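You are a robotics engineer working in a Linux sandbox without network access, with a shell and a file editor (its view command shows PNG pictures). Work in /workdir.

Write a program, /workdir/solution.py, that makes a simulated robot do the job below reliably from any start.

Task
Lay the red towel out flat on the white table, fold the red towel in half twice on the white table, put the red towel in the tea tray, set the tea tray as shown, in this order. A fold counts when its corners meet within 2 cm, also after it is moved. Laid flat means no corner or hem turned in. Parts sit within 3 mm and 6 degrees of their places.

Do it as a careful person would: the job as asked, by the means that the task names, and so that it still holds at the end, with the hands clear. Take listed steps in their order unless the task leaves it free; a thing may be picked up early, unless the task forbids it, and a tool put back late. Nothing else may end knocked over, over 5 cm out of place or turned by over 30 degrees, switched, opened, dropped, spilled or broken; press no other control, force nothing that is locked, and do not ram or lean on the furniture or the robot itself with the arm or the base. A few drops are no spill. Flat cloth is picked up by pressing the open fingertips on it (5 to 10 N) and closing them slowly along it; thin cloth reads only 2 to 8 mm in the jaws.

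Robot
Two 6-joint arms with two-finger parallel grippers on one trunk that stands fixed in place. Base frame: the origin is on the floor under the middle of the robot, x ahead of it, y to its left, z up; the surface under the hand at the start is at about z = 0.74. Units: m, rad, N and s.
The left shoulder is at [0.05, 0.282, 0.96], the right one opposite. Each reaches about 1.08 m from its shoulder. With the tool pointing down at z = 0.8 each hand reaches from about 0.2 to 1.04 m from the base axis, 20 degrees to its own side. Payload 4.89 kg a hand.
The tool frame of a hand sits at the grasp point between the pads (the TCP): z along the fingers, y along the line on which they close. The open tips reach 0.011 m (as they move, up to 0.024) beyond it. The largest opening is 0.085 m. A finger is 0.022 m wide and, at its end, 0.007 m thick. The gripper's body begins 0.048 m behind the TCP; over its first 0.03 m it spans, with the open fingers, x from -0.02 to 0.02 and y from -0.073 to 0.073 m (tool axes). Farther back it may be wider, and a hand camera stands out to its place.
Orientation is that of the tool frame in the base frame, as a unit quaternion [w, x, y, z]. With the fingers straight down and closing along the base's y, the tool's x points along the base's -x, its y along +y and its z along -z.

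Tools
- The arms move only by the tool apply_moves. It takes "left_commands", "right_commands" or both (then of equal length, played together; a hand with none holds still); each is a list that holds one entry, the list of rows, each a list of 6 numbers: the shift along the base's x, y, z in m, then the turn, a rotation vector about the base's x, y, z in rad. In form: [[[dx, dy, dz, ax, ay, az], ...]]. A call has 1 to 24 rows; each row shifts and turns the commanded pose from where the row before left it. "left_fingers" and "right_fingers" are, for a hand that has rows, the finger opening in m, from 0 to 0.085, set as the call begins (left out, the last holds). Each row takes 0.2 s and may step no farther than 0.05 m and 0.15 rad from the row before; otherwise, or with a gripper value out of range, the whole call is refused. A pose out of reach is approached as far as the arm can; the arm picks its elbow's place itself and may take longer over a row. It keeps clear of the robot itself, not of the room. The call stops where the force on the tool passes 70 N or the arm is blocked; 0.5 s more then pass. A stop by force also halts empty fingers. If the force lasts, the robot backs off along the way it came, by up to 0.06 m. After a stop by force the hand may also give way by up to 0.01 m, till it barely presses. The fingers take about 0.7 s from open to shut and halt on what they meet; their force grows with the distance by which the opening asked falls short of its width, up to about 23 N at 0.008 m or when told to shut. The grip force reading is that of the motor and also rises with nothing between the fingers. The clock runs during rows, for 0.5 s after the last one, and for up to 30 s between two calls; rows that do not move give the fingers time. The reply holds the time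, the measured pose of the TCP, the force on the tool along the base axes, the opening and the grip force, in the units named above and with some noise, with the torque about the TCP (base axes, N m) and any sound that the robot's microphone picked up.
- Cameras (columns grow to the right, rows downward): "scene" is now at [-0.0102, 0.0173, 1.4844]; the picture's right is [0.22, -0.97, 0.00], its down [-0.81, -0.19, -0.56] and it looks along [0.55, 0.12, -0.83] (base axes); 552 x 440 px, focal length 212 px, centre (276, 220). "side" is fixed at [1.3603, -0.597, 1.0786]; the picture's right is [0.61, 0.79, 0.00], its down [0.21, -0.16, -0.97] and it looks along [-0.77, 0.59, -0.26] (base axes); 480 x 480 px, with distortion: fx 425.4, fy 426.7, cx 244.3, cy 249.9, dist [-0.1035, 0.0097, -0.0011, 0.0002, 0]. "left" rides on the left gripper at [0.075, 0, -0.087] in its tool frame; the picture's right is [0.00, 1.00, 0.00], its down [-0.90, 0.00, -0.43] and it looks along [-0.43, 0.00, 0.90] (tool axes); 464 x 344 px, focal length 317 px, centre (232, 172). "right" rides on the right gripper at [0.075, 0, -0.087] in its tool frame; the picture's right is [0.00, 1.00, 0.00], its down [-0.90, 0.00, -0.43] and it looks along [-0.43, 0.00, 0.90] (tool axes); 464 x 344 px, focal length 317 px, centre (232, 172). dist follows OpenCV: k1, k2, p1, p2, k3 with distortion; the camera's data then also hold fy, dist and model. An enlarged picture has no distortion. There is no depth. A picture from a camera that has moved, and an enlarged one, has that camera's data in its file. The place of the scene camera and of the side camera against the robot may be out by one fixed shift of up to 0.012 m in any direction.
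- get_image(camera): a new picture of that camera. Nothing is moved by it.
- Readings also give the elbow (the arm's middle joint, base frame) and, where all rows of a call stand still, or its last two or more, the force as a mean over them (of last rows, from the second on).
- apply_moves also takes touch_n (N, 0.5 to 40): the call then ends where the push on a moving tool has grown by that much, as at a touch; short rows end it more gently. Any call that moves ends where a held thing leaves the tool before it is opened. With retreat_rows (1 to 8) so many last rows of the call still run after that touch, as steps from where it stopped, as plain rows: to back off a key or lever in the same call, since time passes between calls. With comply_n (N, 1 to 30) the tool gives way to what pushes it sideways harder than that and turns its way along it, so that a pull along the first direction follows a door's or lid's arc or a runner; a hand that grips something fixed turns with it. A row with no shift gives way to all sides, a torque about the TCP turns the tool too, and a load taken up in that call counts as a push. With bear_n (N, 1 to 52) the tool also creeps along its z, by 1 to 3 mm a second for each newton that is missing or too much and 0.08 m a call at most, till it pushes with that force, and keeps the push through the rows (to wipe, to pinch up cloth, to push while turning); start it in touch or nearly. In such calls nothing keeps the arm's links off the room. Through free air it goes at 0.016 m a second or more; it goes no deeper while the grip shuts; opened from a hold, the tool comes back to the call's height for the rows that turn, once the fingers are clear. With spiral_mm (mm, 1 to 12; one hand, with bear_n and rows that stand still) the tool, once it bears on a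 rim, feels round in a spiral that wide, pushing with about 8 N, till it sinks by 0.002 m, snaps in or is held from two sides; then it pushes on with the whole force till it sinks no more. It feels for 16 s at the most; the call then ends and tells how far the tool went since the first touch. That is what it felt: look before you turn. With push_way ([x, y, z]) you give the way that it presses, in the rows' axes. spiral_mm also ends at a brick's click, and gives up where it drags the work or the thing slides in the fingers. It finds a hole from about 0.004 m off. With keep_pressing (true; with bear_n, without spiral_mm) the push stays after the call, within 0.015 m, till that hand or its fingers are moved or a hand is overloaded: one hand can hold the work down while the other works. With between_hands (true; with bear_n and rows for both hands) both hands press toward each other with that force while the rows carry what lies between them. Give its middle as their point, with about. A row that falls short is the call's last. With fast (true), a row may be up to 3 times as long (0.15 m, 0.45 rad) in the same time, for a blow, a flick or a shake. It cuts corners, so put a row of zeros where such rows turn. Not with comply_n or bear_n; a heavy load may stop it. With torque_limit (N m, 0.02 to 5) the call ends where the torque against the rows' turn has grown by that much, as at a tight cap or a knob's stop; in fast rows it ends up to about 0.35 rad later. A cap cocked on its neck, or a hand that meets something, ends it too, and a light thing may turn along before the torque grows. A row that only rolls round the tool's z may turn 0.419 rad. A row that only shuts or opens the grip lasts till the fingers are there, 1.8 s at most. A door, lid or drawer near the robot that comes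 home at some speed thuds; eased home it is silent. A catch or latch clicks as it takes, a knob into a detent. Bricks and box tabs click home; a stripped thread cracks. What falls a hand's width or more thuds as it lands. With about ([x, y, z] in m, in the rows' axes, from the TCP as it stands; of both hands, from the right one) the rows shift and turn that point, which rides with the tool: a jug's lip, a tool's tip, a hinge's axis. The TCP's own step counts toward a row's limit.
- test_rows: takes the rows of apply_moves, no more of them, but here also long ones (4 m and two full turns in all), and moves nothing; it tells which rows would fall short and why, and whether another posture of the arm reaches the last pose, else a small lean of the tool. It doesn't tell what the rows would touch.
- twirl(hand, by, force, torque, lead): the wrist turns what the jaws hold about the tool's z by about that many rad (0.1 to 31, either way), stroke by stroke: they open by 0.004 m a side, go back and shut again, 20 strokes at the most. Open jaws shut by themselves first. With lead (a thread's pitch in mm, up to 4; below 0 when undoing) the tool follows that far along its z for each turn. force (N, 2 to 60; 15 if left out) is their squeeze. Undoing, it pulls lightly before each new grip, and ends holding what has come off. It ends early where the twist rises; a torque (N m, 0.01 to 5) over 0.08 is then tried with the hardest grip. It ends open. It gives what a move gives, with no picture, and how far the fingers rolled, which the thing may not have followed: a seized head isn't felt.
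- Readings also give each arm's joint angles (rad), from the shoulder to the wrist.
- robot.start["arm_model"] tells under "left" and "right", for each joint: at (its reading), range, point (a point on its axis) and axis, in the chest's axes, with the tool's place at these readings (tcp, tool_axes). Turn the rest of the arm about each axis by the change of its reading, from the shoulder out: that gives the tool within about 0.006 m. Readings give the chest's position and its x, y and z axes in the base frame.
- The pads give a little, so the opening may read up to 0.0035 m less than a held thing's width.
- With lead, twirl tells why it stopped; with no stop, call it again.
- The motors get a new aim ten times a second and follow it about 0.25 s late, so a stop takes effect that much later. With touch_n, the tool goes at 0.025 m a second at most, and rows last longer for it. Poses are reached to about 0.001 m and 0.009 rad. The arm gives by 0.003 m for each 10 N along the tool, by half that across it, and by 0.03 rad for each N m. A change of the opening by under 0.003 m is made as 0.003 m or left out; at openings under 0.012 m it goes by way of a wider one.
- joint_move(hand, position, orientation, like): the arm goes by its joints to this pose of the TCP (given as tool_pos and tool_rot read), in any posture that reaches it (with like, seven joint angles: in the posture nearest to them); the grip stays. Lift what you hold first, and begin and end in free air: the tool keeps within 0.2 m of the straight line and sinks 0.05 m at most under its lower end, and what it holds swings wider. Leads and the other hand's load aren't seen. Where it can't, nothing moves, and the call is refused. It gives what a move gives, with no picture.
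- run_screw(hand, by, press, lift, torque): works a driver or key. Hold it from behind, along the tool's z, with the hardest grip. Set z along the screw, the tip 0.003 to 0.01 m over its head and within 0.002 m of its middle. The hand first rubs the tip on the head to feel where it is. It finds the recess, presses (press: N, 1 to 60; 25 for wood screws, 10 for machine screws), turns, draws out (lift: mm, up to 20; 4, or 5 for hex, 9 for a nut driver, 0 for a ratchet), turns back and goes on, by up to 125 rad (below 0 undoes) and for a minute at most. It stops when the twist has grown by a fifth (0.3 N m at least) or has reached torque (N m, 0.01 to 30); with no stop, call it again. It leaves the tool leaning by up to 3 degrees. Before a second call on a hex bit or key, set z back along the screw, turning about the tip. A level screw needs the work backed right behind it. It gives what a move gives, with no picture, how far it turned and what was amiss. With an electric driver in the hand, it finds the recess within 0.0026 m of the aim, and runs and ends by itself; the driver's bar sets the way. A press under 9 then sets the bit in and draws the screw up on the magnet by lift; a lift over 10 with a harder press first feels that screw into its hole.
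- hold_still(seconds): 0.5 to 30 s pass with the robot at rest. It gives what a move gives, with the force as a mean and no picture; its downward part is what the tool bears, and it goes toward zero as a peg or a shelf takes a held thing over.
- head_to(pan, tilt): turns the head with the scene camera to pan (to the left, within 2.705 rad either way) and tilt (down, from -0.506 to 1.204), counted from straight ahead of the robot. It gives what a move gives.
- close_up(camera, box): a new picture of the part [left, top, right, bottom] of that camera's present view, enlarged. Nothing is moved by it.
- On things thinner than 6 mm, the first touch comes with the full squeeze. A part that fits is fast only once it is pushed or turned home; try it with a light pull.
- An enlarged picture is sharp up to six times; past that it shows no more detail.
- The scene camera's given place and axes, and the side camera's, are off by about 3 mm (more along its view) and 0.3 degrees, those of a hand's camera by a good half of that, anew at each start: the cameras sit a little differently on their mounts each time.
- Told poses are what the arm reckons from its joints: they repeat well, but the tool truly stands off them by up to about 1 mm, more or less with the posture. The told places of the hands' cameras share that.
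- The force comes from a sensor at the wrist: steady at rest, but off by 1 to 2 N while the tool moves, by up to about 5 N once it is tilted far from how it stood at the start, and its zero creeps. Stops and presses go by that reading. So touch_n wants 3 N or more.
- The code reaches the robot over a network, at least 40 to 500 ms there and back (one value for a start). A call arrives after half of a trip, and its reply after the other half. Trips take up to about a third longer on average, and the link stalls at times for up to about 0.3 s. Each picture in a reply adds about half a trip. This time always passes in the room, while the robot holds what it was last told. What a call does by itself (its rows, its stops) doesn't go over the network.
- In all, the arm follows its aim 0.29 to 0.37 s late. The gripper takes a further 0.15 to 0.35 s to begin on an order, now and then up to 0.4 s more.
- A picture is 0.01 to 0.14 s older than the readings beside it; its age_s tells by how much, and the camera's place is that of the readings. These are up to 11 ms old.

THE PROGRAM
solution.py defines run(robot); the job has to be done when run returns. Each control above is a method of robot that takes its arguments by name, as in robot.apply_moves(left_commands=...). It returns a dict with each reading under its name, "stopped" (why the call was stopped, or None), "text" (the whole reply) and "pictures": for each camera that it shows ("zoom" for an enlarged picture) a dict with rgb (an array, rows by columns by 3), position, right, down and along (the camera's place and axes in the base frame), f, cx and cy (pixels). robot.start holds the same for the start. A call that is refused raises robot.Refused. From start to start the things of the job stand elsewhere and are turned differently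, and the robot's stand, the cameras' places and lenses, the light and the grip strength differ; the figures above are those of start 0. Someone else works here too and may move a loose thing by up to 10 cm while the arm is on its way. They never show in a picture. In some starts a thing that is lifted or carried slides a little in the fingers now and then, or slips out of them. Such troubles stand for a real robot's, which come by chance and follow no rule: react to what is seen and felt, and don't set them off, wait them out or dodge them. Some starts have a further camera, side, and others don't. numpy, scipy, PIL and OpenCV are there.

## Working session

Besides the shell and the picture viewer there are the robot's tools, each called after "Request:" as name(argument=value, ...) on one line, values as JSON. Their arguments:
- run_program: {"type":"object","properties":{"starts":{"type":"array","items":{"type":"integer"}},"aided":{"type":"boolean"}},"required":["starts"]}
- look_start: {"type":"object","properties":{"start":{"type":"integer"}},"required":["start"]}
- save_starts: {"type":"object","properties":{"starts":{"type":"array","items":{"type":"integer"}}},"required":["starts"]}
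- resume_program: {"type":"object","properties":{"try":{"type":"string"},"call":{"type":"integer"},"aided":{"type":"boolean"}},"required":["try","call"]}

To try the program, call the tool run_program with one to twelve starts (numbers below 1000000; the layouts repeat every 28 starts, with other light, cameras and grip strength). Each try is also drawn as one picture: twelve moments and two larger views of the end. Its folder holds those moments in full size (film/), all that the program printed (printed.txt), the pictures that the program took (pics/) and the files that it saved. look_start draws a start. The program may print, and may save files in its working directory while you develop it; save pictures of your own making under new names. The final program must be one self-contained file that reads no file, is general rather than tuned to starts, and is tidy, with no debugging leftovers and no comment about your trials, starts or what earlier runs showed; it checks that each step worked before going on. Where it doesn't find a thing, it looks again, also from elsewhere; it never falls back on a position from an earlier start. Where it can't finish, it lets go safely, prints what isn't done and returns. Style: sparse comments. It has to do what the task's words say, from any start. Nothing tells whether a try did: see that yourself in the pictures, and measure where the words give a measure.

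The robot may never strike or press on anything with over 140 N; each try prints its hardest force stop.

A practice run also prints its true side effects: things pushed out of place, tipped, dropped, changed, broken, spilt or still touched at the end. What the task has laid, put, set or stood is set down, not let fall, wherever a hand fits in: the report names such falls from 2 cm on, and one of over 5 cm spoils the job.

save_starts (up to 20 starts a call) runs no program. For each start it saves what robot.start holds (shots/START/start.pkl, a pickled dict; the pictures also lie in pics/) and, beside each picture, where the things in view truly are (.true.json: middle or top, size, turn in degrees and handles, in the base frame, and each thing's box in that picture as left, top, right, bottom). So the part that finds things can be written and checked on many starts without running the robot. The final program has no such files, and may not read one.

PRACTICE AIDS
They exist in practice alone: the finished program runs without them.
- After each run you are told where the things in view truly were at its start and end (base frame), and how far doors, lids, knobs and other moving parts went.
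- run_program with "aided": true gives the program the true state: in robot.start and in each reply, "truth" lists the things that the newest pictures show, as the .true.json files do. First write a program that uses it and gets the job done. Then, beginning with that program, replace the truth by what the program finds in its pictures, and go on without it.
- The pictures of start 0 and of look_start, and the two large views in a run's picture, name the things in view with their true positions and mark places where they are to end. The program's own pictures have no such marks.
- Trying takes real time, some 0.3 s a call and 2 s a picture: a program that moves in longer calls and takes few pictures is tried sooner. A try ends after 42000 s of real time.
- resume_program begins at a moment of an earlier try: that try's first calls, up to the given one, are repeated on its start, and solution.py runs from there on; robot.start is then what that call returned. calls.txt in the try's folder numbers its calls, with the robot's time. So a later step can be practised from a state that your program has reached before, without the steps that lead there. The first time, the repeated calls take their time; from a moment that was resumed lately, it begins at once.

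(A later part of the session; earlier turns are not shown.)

View /workdir/v/m1.png

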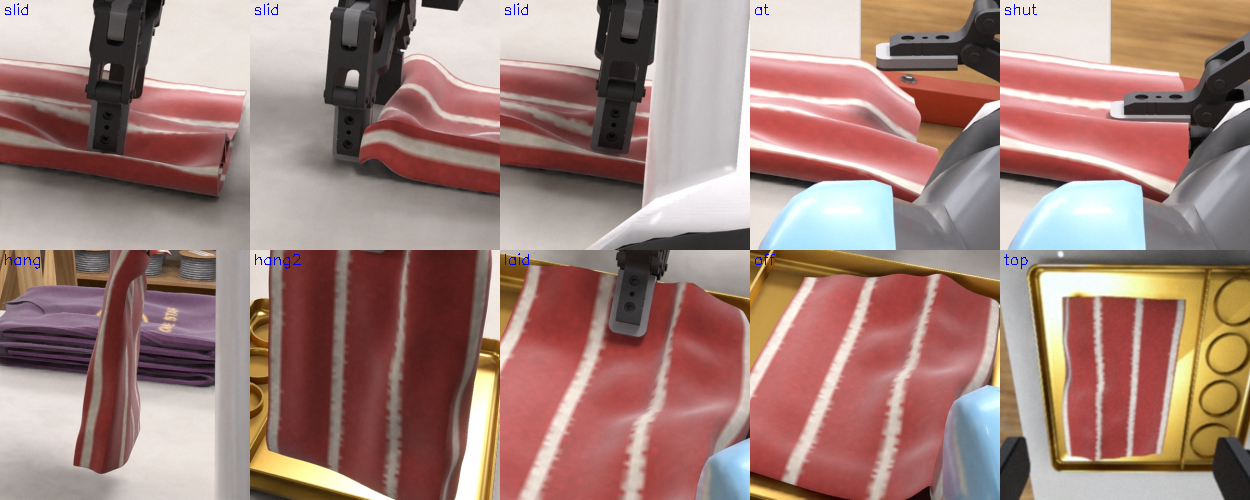

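```bash
cd /workdir && cat src/a_base.py src/b_arms.py
```

```text
"""Lay the red towel flat, fold it twice, put it in the tea tray and set the tray."""
from collections import namedtuple

import cv2
import numpy as np
from scipy import ndimage, optimize
from scipy.spatial.transform import Rotation

HANDS = ("left", "right")
SIDE = {"left": 1, "right": -1}
TABLE_Z = 0.74
CLOTH_Z = TABLE_Z + 0.002
OPEN = 0.085
TIP = 0.024  # shut fingertips beyond the TCP
DOWN = np.diag([-1.0, 1.0, -1.0])
X, Y = np.eye(2)


class Trouble(Exception):
    """A step did not work."""


def turn(x=0.0, y=0.0, z=0.0):
    return Rotation.from_rotvec([x, y, z]).as_matrix()


def unit(v):
    return np.asarray(v, float) / max(np.linalg.norm(v), 1e-9)


def heading(angle):
    return np.array([np.cos(angle), np.sin(angle)])


def bearing(v):
    return float(np.arctan2(v[1], v[0]))


def left_of(v):
    return np.array([-v[1], v[0]])


def wrap(angle):
    return (angle + np.pi) % (2 * np.pi) - np.pi


def dist(a, b):
    return float(np.linalg.norm(np.subtract(a, b)))


def disc(radius):
    r = int(round(radius))
    return (np.hypot(*np.mgrid[-r:r + 1, -r:r + 1]) <= r + 0.3).astype(np.uint8)


class View:
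    """A hand-camera picture with its geometry."""

    def __init__(self, picture, opening=OPEN):
        self.rgb = self.balanced(np.asarray(picture["rgb"], np.float32))
        self.origin = np.asarray(picture["position"], float)
        self.axes = np.array([picture["right"], picture["down"], picture["along"]], float)
        self.f = picture["f"]
        self.centre = np.array([picture["cx"], picture["cy"]]) - 0.5
        rows, cols = np.indices(self.rgb.shape[:2])
        below, beside = (rows - self.centre[1]) / self.f, abs(cols - self.centre[0]) / self.f
        above_fingers = below < 0.05 + 8 * opening ** 2
        self.clear = (above_fingers | (beside < 4 * opening - 0.025)).astype(np.float32)

    @staticmethod
    def balanced(rgb):
        """The picture with the colour cast of the table taken out."""
        px = rgb.reshape(-1, 3)
        top, low = px.max(1), px.min(1)
        grey = px[(top - low < 0.22 * top) & (top > 90) & (top < 250)]
        if len(grey) < 500:
            return rgb
        cast = np.median(grey / grey.mean(1, keepdims=True), axis=0)
        clipped = np.clip((rgb.min(2, keepdims=True) - 235) / 20, 0, 1)
        return (rgb / (cast + (1 - cast) * clipped)).astype(np.float32)

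    def project(self, points):
        d = (np.asarray(points, float) - self.origin) @ self.axes.T
        return self.centre + self.f * d[..., :2] / np.maximum(d[..., 2:], 1e-3)

    def sample(self, image, points):
        uv = self.project(points).astype(np.float32)
        flat = uv.reshape(-1, uv.shape[-2], 2)
        got = cv2.remap(image, flat[..., 0], flat[..., 1], cv2.INTER_LINEAR)
        return got.reshape(uv.shape[:-1] + image.shape[2:])

    def sees(self, points):
        return self.sample(self.clear, points) > 0.99


class Grid:
    """Square cells on a level plane; rows run along x and columns along y."""

    def __init__(self, low, high, step):
        self.low, self.step = np.asarray(low, float), step
        self.x = np.arange(low[0], high[0], step)
        self.y = np.arange(low[1], high[1], step)

    def points(self, z):
        x, y = np.meshgrid(self.x, self.y, indexing="ij")
        return np.stack([x, y, np.full_like(x, z)], -1)

    def place(self, cells):
        return self.low + self.step * np.asarray(cells, float)

    def at(self, image, xy):
        cells = np.moveaxis((np.asarray(xy) - self.low) / self.step, -1, 0)
        return ndimage.map_coordinates(image.astype(np.float32), cells, order=1)


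# ---------------------------------------------------------------- arms

def pose(xy, z, yaw=0.0, lean=(0.0, 0.0)):
    """Place of the shut fingertips, the way the camera faces, and the way the fingertips lean."""
    return np.array([xy[0], xy[1], z, yaw, lean[0], lean[1]], float)


def shifted(p, xy=(0.0, 0.0), z=0.0):
    return p + pose(xy, z)


def rotation(p):
    return turn(x=p[5], y=-p[4]) @ turn(z=p[3]) @ DOWN


def tcp(p):
    return p[:3] - TIP * rotation(p)[:, 2]


def arm_span(hand, p):
    """How far the arm's two long links stretch for a pose, and their bearing."""
    along = rotation(p)[:, 2]
    wrist = tcp(p) - 0.242 * along - [0.06, 0.42 * SIDE[hand], 0.96]
    pan = bearing(wrist) + SIDE[hand] * np.arcsin(min(1, 0.134 / np.linalg.norm(wrist[:2])))
    joint = wrist - 0.1 * unit(np.cross(along, [-np.sin(pan), np.cos(pan), 0]))
    return np.hypot(joint[:2] @ heading(pan), joint[2]), pan


def in_reach(hand, p):
    return arm_span(hand, p)[0] < 0.803


def can_roll(hand, p):
    return abs(arm_span(hand, p)[1] - p[3]) < 2.9


def eased(hand, p, away=None):
    """The pose, leaned outward as far as the arm needs to reach it."""
    if away is None:
        away = unit([p[0], max(0.0, p[1] - 0.42 * SIDE[hand])])
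    options = [p + pose((0, 0), 0, lean=more * away) for more in np.arange(0, 1.3 - p[4], 0.03)]
    return next((q for q in options if in_reach(hand, q)),
                min(options, key=lambda q: arm_span(hand, q)[0]))


class Arms:
    def __init__(self, robot):
        self.robot = robot
        self.now = dict(robot.start)

    def call(self, tool, **args):
        try:
            reply = getattr(self.robot, tool)(**args)
        except self.robot.Refused as refusal:
            raise Trouble(f"{tool} was refused: {refusal}") from refusal
        self.now.update(reply)
        return reply

    def width(self, hand):
        return self.now[hand + "_grip_width"]

    def force(self, hand):
        return np.array(self.now[hand + "_contact_force"])

    def pose(self, hand):
        w, x, y, z = self.now[hand + "_tool_rot"]
        axes = Rotation.from_quat([x, y, z, w]).as_matrix()
        tips = np.array(self.now[hand + "_tool_pos"]) + TIP * axes[:, 2]
        lean = unit(axes[:2, 2]) * np.arctan2(np.linalg.norm(axes[:2, 2]), -axes[2, 2])
        yaw = bearing((turn(x=lean[1], y=-lean[0]).T @ axes @ DOWN)[:, 0])
        joints = self.now[hand + "_joint angles"]
        rolled = SIDE[hand] * (joints[-1] - joints[0])
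        return pose(tips, tips[2], rolled + wrap(yaw - rolled), lean)

    def look(self, hand):
        return View(self.call("get_image", camera=hand)["pictures"][hand], self.width(hand))

    def rows(self, paths, speed):
        """Rows that take the hands through their poses in step."""
        trails = {hand: [self.pose(hand)] for hand in paths}
        for k in range(max(len(path) for path in paths.values())):
            legs = {hand: (trails[hand][-1], eased(hand, path[min(k, len(path) - 1)]))
                    for hand, path in paths.items()}
            count = 1
            for a, b in legs.values():
                way, swing = dist(a[:3], b[:3]), dist(a[3:], b[3:])
                count = max(count, way / (0.2 * speed), (way + TIP * swing) / 0.049, swing / 0.135)
            for hand, (a, b) in legs.items():
                trails[hand] += list(np.linspace(a, b, int(np.ceil(count)) + 1)[1:])
        rows = {}
        for hand, trail in trails.items():
            turns = Rotation.from_matrix([rotation(p) for p in trail])
            steps = np.diff([tcp(p) for p in trail], axis=0)
            rows[hand] = np.hstack([steps, (turns[1:] * turns[:-1].inv()).as_rotvec()]).tolist()
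        return rows, {hand: trail[-1] for hand, trail in trails.items()}

    def play(self, rows, fingers=None, **options):
        """Run rows; tells why they were stopped, if they were."""
        for first in range(0, max(map(len, rows.values())), 24):
            args = {hand + "_commands": [part[first:first + 24]] for hand, part in rows.items()}
            if fingers is not None:
                args.update({hand + "_fingers": float(fingers) for hand in rows})
            stopped = self.call("apply_moves", **args, **options)["stopped"]
            if stopped:
                return stopped
        return None

    def move(self, paths, speed=0.25, fingers=None, rest=0):
        paths = {hand: np.atleast_2d(path) for hand, path in paths.items()}
        rows, ends = self.rows(paths, speed)
        stopped = self.play({hand: part + [[0.0] * 6] * rest for hand, part in rows.items()}, fingers)
        if stopped:
            raise Trouble(stopped)
        for hand, end in ends.items():
            if dist(self.pose(hand)[:3], end[:3]) > 0.025:
                raise Trouble(f"the {hand} hand fell short")

    def feel(self, hand, goal, newtons):
        """Creep toward a pose; tells whether something resisted on the way."""
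        rows, _ = self.rows({hand: [goal]}, 0.05)
        stopped = self.play(rows, touch_n=newtons)
        if stopped and "left the tool" in stopped:
            raise Trouble(stopped)
        return bool(stopped)

    def grip(self, hands, opening, rows=4, **options):
        self.play({hand: [[0.0] * 6] * rows for hand in hands}, opening, **options)

    def shift(self, hands, xy=(0.0, 0.0), z=0.0, **options):
        self.move({hand: shifted(self.pose(hand), xy, z) for hand in hands}, **options)

    def travel(self, goals, height, **options):
        """Go to poses by way of a safe height."""
        paths = {}
        for hand, goal in goals.items():
            here = self.pose(hand)
            paths[hand] = [shifted(p, z=max(0.0, height - p[2])) for p in (here, goal)] + [goal]
        self.move(paths, **options)
```

```bash
cd /workdir && cat src/c_outline.py src/d_towel.py
```

```text
# ---------------------------------------------------------------- seeing the towel

LONG, SHORT = 0.455, 0.312
TOP = Grid((0.2, -0.5), (1.3, 0.5), 0.001)
Corner = namedtuple("Corner", "at inward angle")


def redness(view):
    r, g, b = np.moveaxis(cv2.GaussianBlur(view.rgb, (0, 0), 0.6), 2, 0)
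    return (r - g - 1.5 * abs(g - b)) / (r + 25) * (r > 45)


class Outline:
    """The towel's shape on the table; a later view overrides an earlier one where it sees."""

    def __init__(self, views, z=CLOTH_Z):
        self.views = list(views)
        points = TOP.points(z)
        self.red = np.zeros(points.shape[:2], np.float32)
        hems = np.zeros_like(self.red)
        self.seen = np.zeros(self.red.shape, bool)
        self.changed = 0.0
        for view in self.views:
            image = np.maximum(redness(view), 0)
            thin = cv2.morphologyEx(image, cv2.MORPH_TOPHAT, disc(3))
            sees, red = view.sees(points), view.sample(image, points)
            old, new = (self.filled(part > 0.24) & sees & self.seen for part in (self.red, red))
            self.changed = (old ^ new).sum() / max((old | new).sum(), 3000)
            self.red[sees], hems[sees] = red[sees], view.sample(thin, points)[sees]
            self.seen |= sees
        solid = self.largest(self.filled(cv2.morphologyEx(
            (self.red > 0.24).astype(np.uint8), cv2.MORPH_OPEN, disc(2))))
        near = cv2.dilate(solid.astype(np.uint8), disc(12)) > 0
        # The outer stripes are as white as the table; only a thin red hem bounds them.
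        self.mask = self.largest(self.filled(near & ((self.red > 0.24) | (hems > 0.045))))
        self.area = self.mask.sum() * TOP.step ** 2
        if self.area < 0.003:
            raise Trouble("the towel is not in sight")
        contours, _ = cv2.findContours(self.mask.astype(np.uint8), cv2.RETR_EXTERNAL,
                                       cv2.CHAIN_APPROX_NONE)
        self.cells = contours[0][:, 0, ::-1]
        self.rim = TOP.place(self.cells)
        self.middle = TOP.place(np.argwhere(self.mask).mean(0))

    @staticmethod
    def filled(mask):
        return cv2.morphologyEx(mask.astype(np.uint8), cv2.MORPH_CLOSE, disc(8)) > 0

    @staticmethod
    def largest(mask):
        labels, count = ndimage.label(mask)
        if not count:
            return mask
        return ndimage.binary_fill_holes(labels == np.bincount(labels[mask]).argmax())

    def corners(self, radius=35, widest=2.3):
        """Points of the rim with little cloth around them."""
        kernel = disc(radius).astype(np.float32)
        share = cv2.filter2D(self.mask.astype(np.float32), -1, kernel / kernel.sum())
        angles = 2 * np.pi * share[tuple(self.cells.T)]
        offsets = np.argwhere(kernel) - radius
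        found = []
        for k in np.argsort(angles):
            if angles[k] > widest:
                break
            if all(dist(self.rim[k], other.at) > 0.04 for other in found):
                around = tuple(np.clip(self.cells[k] + offsets, 0, np.array(self.mask.shape) - 1).T)
                if self.seen[around].mean() > 0.8:
                    found.append(Corner(self.rim[k], unit(offsets[self.mask[around]].mean(0)), angles[k]))
        return found

    def along_stripes(self, points, way):
        """The share of points where the stripes run the given way."""
        inner = cv2.erode(self.mask.astype(np.uint8), disc(4))
        across, along = (inner * ndimage.gaussian_filter(self.red, 1.5, order=order)
                         for order in ((1, 0), (0, 1)))
        ahead, aside = (TOP.at(cv2.blur((across * v[0] + along * v[1]) ** 2, (41, 41)), points)
                        for v in (way, left_of(way)))
        return float(np.mean((aside > 3.5 * ahead) & (TOP.at(self.mask, points) > 0.5)))

    def frame(self):
        """The corners of the straight-sided figure that fits the rim, from near right anticlockwise."""
        box = cv2.boxPoints(cv2.minAreaRect(self.rim.astype(np.float32))).astype(float)
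        box = np.array(sorted(box, key=lambda p: bearing(p - box.mean(0))))
        lines = []
        for a, b in zip(box, np.roll(box, -1, 0)):
            way = unit(b - a)
            along, off = (self.rim - a) @ way / dist(a, b), (self.rim - a) @ left_of(way)
            side = self.rim[(abs(along - 0.5) < 0.42) & (off < 0.035)]
            if len(side) < 20:
                return box
            line = cv2.fitLine(side.astype(np.float32) * 500, cv2.DIST_HUBER, 0, 0.01, 0.001).ravel()
            lines.append((left_of(line[:2]), left_of(line[:2]) @ line[2:] / 500))
        return np.array([np.linalg.solve([m, n], [p, q])
                         for (m, p), (n, q) in zip(lines[-1:] + lines, lines)], float)

    def dents(self, frame):
        """For each corner of the frame, how far the cloth falls short of the frame's sides around it."""
        gap = cv2.distanceTransform((~self.mask).astype(np.uint8), cv2.DIST_L2, 5) * TOP.step
        return np.array([max(TOP.at(gap, np.linspace(frame[k], (frame[k] + frame[j % 4]) / 2, 80)).max()
                             for j in (k - 1, k + 1)) for k in range(4)])


# ---------------------------------------------------------------- handling the towel

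Pinch = namedtuple("Pinch", "opening inset skew twist")  # skew and twist turn place and hand off the bisector
DIAGONAL = Pinch(0.048, 0.034, 0.0, 0.0)
SQUARE = Pinch(0.042, 0.037, 0.22, -np.pi / 4)
HELD = 0.0014  # least opening with cloth in the jaws
# Height of the hand and its distance from the free end, as shares of the trailing length.
DRAPE = [(1.07, 0.0), (1.0, 0.0), (0.9, 0.2), (0.7, 0.48), (0.5, 0.69), (0.3, 0.85), (0.15, 0.93), (0.0, 1.0)]


def drape(end, way, length, drag):
    """Poses that lower hanging cloth so that its free end is trailed and never pushed."""
    return [shifted(end, -way * (length * (1 - out) + drag * up), length * up) for up, out in DRAPE]


def table_edge(view):
    """The y of the table's right edge."""
    grid = Grid((0.66, -0.5), (0.95, 0.0), 0.002)
    points = grid.points(TABLE_Z)
    rgb = view.sample(view.rgb, points)
    white = (rgb.max(2) - rgb.min(2) < 0.12 * rgb.max(2)) & (rgb.min(2) > 60) & view.sees(points)
    white = ndimage.binary_opening(white, np.ones((5, 3)))
    rows = white.any(1)
    if rows.mean() < 0.3:
        raise Trouble("the table is not in sight")
    return float(np.percentile(grid.y[white[rows].argmax(1)], 25))


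class Towel:
    def __init__(self, arms):
        self.arms = arms
        self.edge = None  # y of the table's right edge
        self.mid = None  # y of the middle of the spread towel
        self.near = 0.68  # x from where on the table is free
        self.held_side = 0  # the hem that was last in the hands: 1 far, -1 near

    def park(self):
        return pose((0.6, 0.27), 1.09)

    def survey(self):
        y = -0.06 if self.mid is None else self.mid
        self.arms.travel({"left": self.park(), "right": pose((0.65, y), 1.14, lean=(0.2, 0))},
                         0.9, fingers=OPEN, rest=1)
        view = self.arms.look("right")
        if self.mid is None:
            self.edge = table_edge(view)
            self.mid = self.edge + LONG / 2 + 0.015
        return Outline([view])

    def inspect(self, shape):
        """A sharper outline, each hand looking down on its own side."""
        spots = {}
        for hand in HANDS:
            y = self.mid + SIDE[hand] * 0.165
            spots[hand] = pose((min(shape.middle[0] - 0.02, 0.82), y), 1.02, -SIDE[hand] * np.pi / 2,
                               (0.2, SIDE[hand] * 0.1))
        self.arms.travel(spots, 0.9, fingers=OPEN, rest=1)
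        return Outline(shape.views + [self.arms.look(hand) for hand in HANDS])

    def touch_pose(self, hand, at, facing):
        """A pose with both fingertips level on the cloth, closing across the way it faces."""
        crowded = hand == "left" and at[1] > self.mid + 0.1
        liked = np.array([0.0, 0.25 if crowded else 0.0])
        options = []
        for swerve in (0, -0.2, 0.2, -0.45, 0.45, -0.8, 0.8):
            for flip in (0, -np.pi, np.pi, -2 * np.pi, 2 * np.pi):
                yaw = bearing(facing) + swerve + flip
                for lean in np.arange(-0.45, 0.46, 0.05):
                    p = pose(at, CLOTH_Z, yaw, lean * heading(yaw))
                    options.append((dist(p[4:], liked) + 1.5 * abs(swerve) + 0.4 * abs(np.sin(flip / 2)), p))
        options.sort(key=lambda option: option[0])
        for _, p in options:
            if can_roll(hand, p) and in_reach(hand, p):
                return p
        return eased(hand, next(p for _, p in options if can_roll(hand, p)))

    def pinch(self, spots, opening, newtons):
        """Pinch up the cloth at each spot; tells which hands hold some."""
        arms = self.arms
        short_by = 0.013 * (opening / OPEN) ** 2
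        arms.move({hand: [shifted(p, z=0.04), shifted(p, z=0.003 - short_by)]
                   for hand, p in spots.items()}, speed=0.12, fingers=opening)
        arms.grip(spots, opening, 4, bear_n=newtons)
        arms.grip(spots, 0.0, 4, bear_n=newtons)
        arms.play({hand: [[0, 0, 0.012, 0, 0, 0]] * 2 for hand in spots})
        return [hand for hand in spots if arms.width(hand) > HELD + 0.0004]

    def take(self, corners, shape, how):
        """Take a corner in each of the given hands."""
        corners = dict(corners)

        def spots():
            return {hand: self.touch_pose(hand, c.at + how.inset * heading(bearing(c.inward) + SIDE[hand] * how.skew),
                                          heading(bearing(c.inward) + SIDE[hand] * how.twist))
                    for hand, c in corners.items()}

        for _ in range(3):
            self.arms.travel({hand: shifted(p, z=0.12) for hand, p in spots().items()},
                             0.88, fingers=OPEN, rest=1)
            for hand, expected in corners.items():
                close = Outline(shape.views + [self.arms.look(hand)])
                near = [c for c in close.corners(widest=3.0) if dist(c.at, expected.at) < 0.05]
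                if not near:
                    raise Trouble("a corner is not where it was")
                corners[hand] = min(near, key=lambda c: c.angle + 20 * dist(c.at, expected.at))
            for hand in self.pinch(spots(), how.opening, 8):
                del corners[hand]
            if not corners:
                return
            self.arms.grip(corners, how.opening, 2)
            how = how._replace(opening=how.opening + 0.006, inset=how.inset + 0.004)
        raise Trouble("a corner could not be pinched")

    def holding(self, hands):
        if any(self.arms.width(hand) < HELD for hand in hands):
            raise Trouble("the towel slipped out of the fingers")

    def carry(self, paths, speed=0.15, **options):
        self.arms.move(paths, speed, **options)
        self.holding(paths)

    def stretch(self, x, z, yaws, most):
        """Lift the towel in both hands and draw it taut; tells the gap between the hands."""
        arms = self.arms
        gap = min(dist(arms.pose("left")[:3], arms.pose("right")[:3]), most) - 0.015
        left = self.mid + 0.2
        self.carry({"left": pose((x, left), z, yaws["left"], (0, 0.15)),
                    "right": pose((x, left - gap), z, yaws["right"])}, rest=2)
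        taut = arms.feel("right", shifted(arms.pose("right"), (gap - most) * Y), 3.0)
        self.holding(HANDS)
        return dist(*(arms.pose(hand)[:2] for hand in HANDS)) - 0.006 * taut

    def trail(self, ends, way, drag):
        """Draw the held hem taut and trail the towel onto the table, up to the hands' last poses."""
        length = SHORT - 0.04
        start = ends["left"][0] - way * (length + drag)
        gap = self.stretch(np.clip(start, self.near + 0.06, 0.88), CLOTH_Z + SHORT + 0.01,
                           {hand: p[3] for hand, p in ends.items()}, LONG - 0.03)
        paths = {hand: drape(pose((p[0], self.mid + SIDE[hand] * gap / 2), p[2], p[3], p[4:]), way * X, length, drag)
                 for hand, p in ends.items()}
        self.carry({hand: path[0] for hand, path in paths.items()}, rest=3)
        self.carry(paths, 0.13)

    def lay_by_far_hem(self):
        self.trail({hand: pose((1.04, 0), CLOTH_Z + 0.008, SIDE[hand] * -2.2, (0.3, 0.1 * (hand == "left")))
                    for hand in HANDS}, 1, 1.04 - self.near - SHORT + 0.06)
        self.arms.grip(HANDS, 0.03, 3)
        self.arms.shift(HANDS, 0.02 * X, 0.07)

    def lay_by_near_hem(self):
        arms, opening = self.arms, SQUARE.opening
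        pull, back = opening / 2 + 0.015, 0.016
        self.trail({hand: pose((self.near + 0.03 + pull - back, 0), CLOTH_Z + 0.017, -SIDE[hand] * np.pi / 2,
                               (0, 0.2 * (hand == "left"))) for hand in HANDS}, -1, 0.08)
        arms.shift(HANDS, back * X, -0.014, speed=0.05)
        for part in (0.0, 0.6, 1.0):
            arms.grip(HANDS, part * opening, 3, bear_n=6)
        arms.play({hand: [[-pull / 4, 0.001 * SIDE[hand], 0, 0, 0, 0]] * 4 for hand in HANDS}, bear_n=4)
        arms.shift(HANDS, z=0.07)

    def lay_by_hem(self, corners, shape, side):
        if side > 0:
            self.take(corners, shape, DIAGONAL)
            self.lay_by_far_hem()
        else:
            self.take(corners, shape, SQUARE)
            self.lay_by_near_hem()
        self.held_side = side

    def left_view(self):
        self.arms.travel({"left": pose((0.77, self.mid + 0.14), 1.07, -np.pi / 2, (0.1, 0.08))},
                         0.9, fingers=OPEN, rest=1)
        return Outline([self.arms.look("left")])

    def best_hem(self, shape, corners, least=0.45):
        """Two corners with a long hem lying on top between them, and the side that the hem is on."""
        best, best_score = None, 0.0
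        for left in corners:
            for right in corners:
                length, way = dist(left.at, right.at), unit(left.at - right.at)
                if not 0.34 < length < LONG + 0.03 or way[1] < 0.5 or max(left.at[0], right.at[0]) > 1.1:
                    continue
                line = np.linspace(right.at, left.at, 21)[3:-2]
                for side in (1, -1):
                    inward = side * left_of(way)
                    bare = np.mean(TOP.at(shape.mask, line - 0.04 * inward) < 0.5)
                    score = min(shape.along_stripes(line + 0.035 * inward, way), bare + 0.45)
                    score -= sum(0.25 * max(0.0, c.angle - 1.7) for c in (left, right)) + 1.5 * max(0, 0.43 - length)
                    rank = score + 0.5 * (side != self.held_side)
                    if score > least and rank > best_score:
                        best, best_score = ({"left": left, "right": right}, side), rank
        return best

    def open_out(self, shape, hint):
        """From a heap: take a corner, then the one opposite, till a long hem lies bare."""
        arms = self.arms
        tips = shape.corners(widest=3.0)
        self.take({"right": min(tips, key=lambda c: c.angle - 6 * dist(c.at, shape.middle)
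                                + 12 * max(0, c.at[0] - 0.95, c.at[1] - 0.1, self.mid - 0.23 - c.at[1])
                                - (hint is not None and dist(c.at, hint) < 0.06))}, shape, DIAGONAL)
        path = drape(pose((0.70, self.mid - 0.45), CLOTH_Z, 0.8), unit((-0.2, -1)), 0.51, 0.12)[:5]
        self.carry({"right": [shifted(arms.pose("right"), z=0.2), path[0]]}, 0.22, rest=3)
        self.carry({"right": path}, 0.18)
        shape, tried = self.left_view(), None
        for _ in range(3):
            held = arms.pose("right")[:2]
            tips = [c for c in shape.corners(widest=2.7) if c.at[1] > held[1] + 0.15]
            if not tips:
                break
            self.take({"left": max(tips, key=lambda c: dist(c.at, held) - 0.04 * c.angle
                                   - 0.1 * (tried is not None and dist(c.at, tried) < 0.08))}, shape, DIAGONAL)
            gap = self.stretch(0.88, CLOTH_Z + 0.28, {"left": -np.pi / 2, "right": np.pi / 2}, 0.48)
            end = np.array([self.near + 0.05, self.mid + 0.21])
            ends = {"left": pose(end, CLOTH_Z + 0.01, -np.pi / 2, (0, 0.2)),
                    "right": pose(end - gap * Y, CLOTH_Z + 0.02, np.pi / 2)}
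            self.carry({hand: drape(p, -X, 0.24, 0.04) for hand, p in ends.items()})
            arms.grip(["left"], 0.05, 3)
            tried = end if gap < 0.47 else None
            shape = self.left_view()
            in_hand = Corner(ends["right"][:2] - 0.025 * Y, Y, 0.0)
            hem = self.best_hem(shape, [c for c in shape.corners(widest=2.6)
                                        if dist(c.at, in_hand.at) > 0.12] + [in_hand], 0.2)
            if hem:
                corners, way = hem
                if corners["right"] is in_hand:
                    del corners["right"]
                else:
                    arms.grip(["right"], 0.05, 3)
                return self.lay_by_hem(corners, shape, way)
        raise Trouble("no long hem came to lie bare")

    def flat_frame(self, shape):
        """The corners of the towel, if it lies flat."""
        frame = shape.frame()
        sides = np.linalg.norm(frame - np.roll(frame, -1, 0), axis=1)
        full = sides[0::2].min() > SHORT - 0.012 and sides[1::2].min() > LONG - 0.015
        return frame if full and shape.dents(frame).max() < 0.008 else None

    def let_go(self):
        """Bring whatever cloth is held down to the table and open the hands."""
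        arms = self.arms
        hands = [hand for hand in HANDS if HELD < arms.width(hand) < 0.016]
        for hand in set(HANDS) - set(hands):
            arms.travel({hand: pose((0.6, 0.3 * SIDE[hand]), 1.09)}, 0.9, fingers=OPEN)
        if not hands:
            return None
        gap = min(dist(*(arms.pose(hand)[:2] for hand in HANDS)), 0.4) if len(hands) == 2 else 0.0
        paths = {}
        for hand in hands:
            here = arms.pose(hand)
            end = pose((self.near + 0.06, self.mid + SIDE[hand] * gap / 2), CLOTH_Z + 0.01, here[3])
            paths[hand] = [shifted(here, z=0.03)] + drape(end, -X, 0.26, 0.0)
        arms.move(paths, 0.18)
        arms.grip(hands, 0.05, 3)
        return arms.pose(hands[0])[:2]

    def lay_flat(self):
        hint = None
        for _ in range(ROUNDS):
            try:
                shape = self.survey()
                if shape.area > 0.85 * LONG * SHORT and self.held_side < 0:
                    shape = self.inspect(shape)
                    frame = self.flat_frame(shape)
                    if frame is not None:
                        return frame
                hem = self.best_hem(shape, shape.corners(widest=2.6))
                if hem:
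                    self.lay_by_hem(hem[0], shape, hem[1])
                else:
                    self.open_out(shape, hint)
                hint = None
            except Trouble as trouble:
                print("Trying again:", trouble)
                hint = self.let_go()
        raise Trouble("the towel does not lie flat")
```

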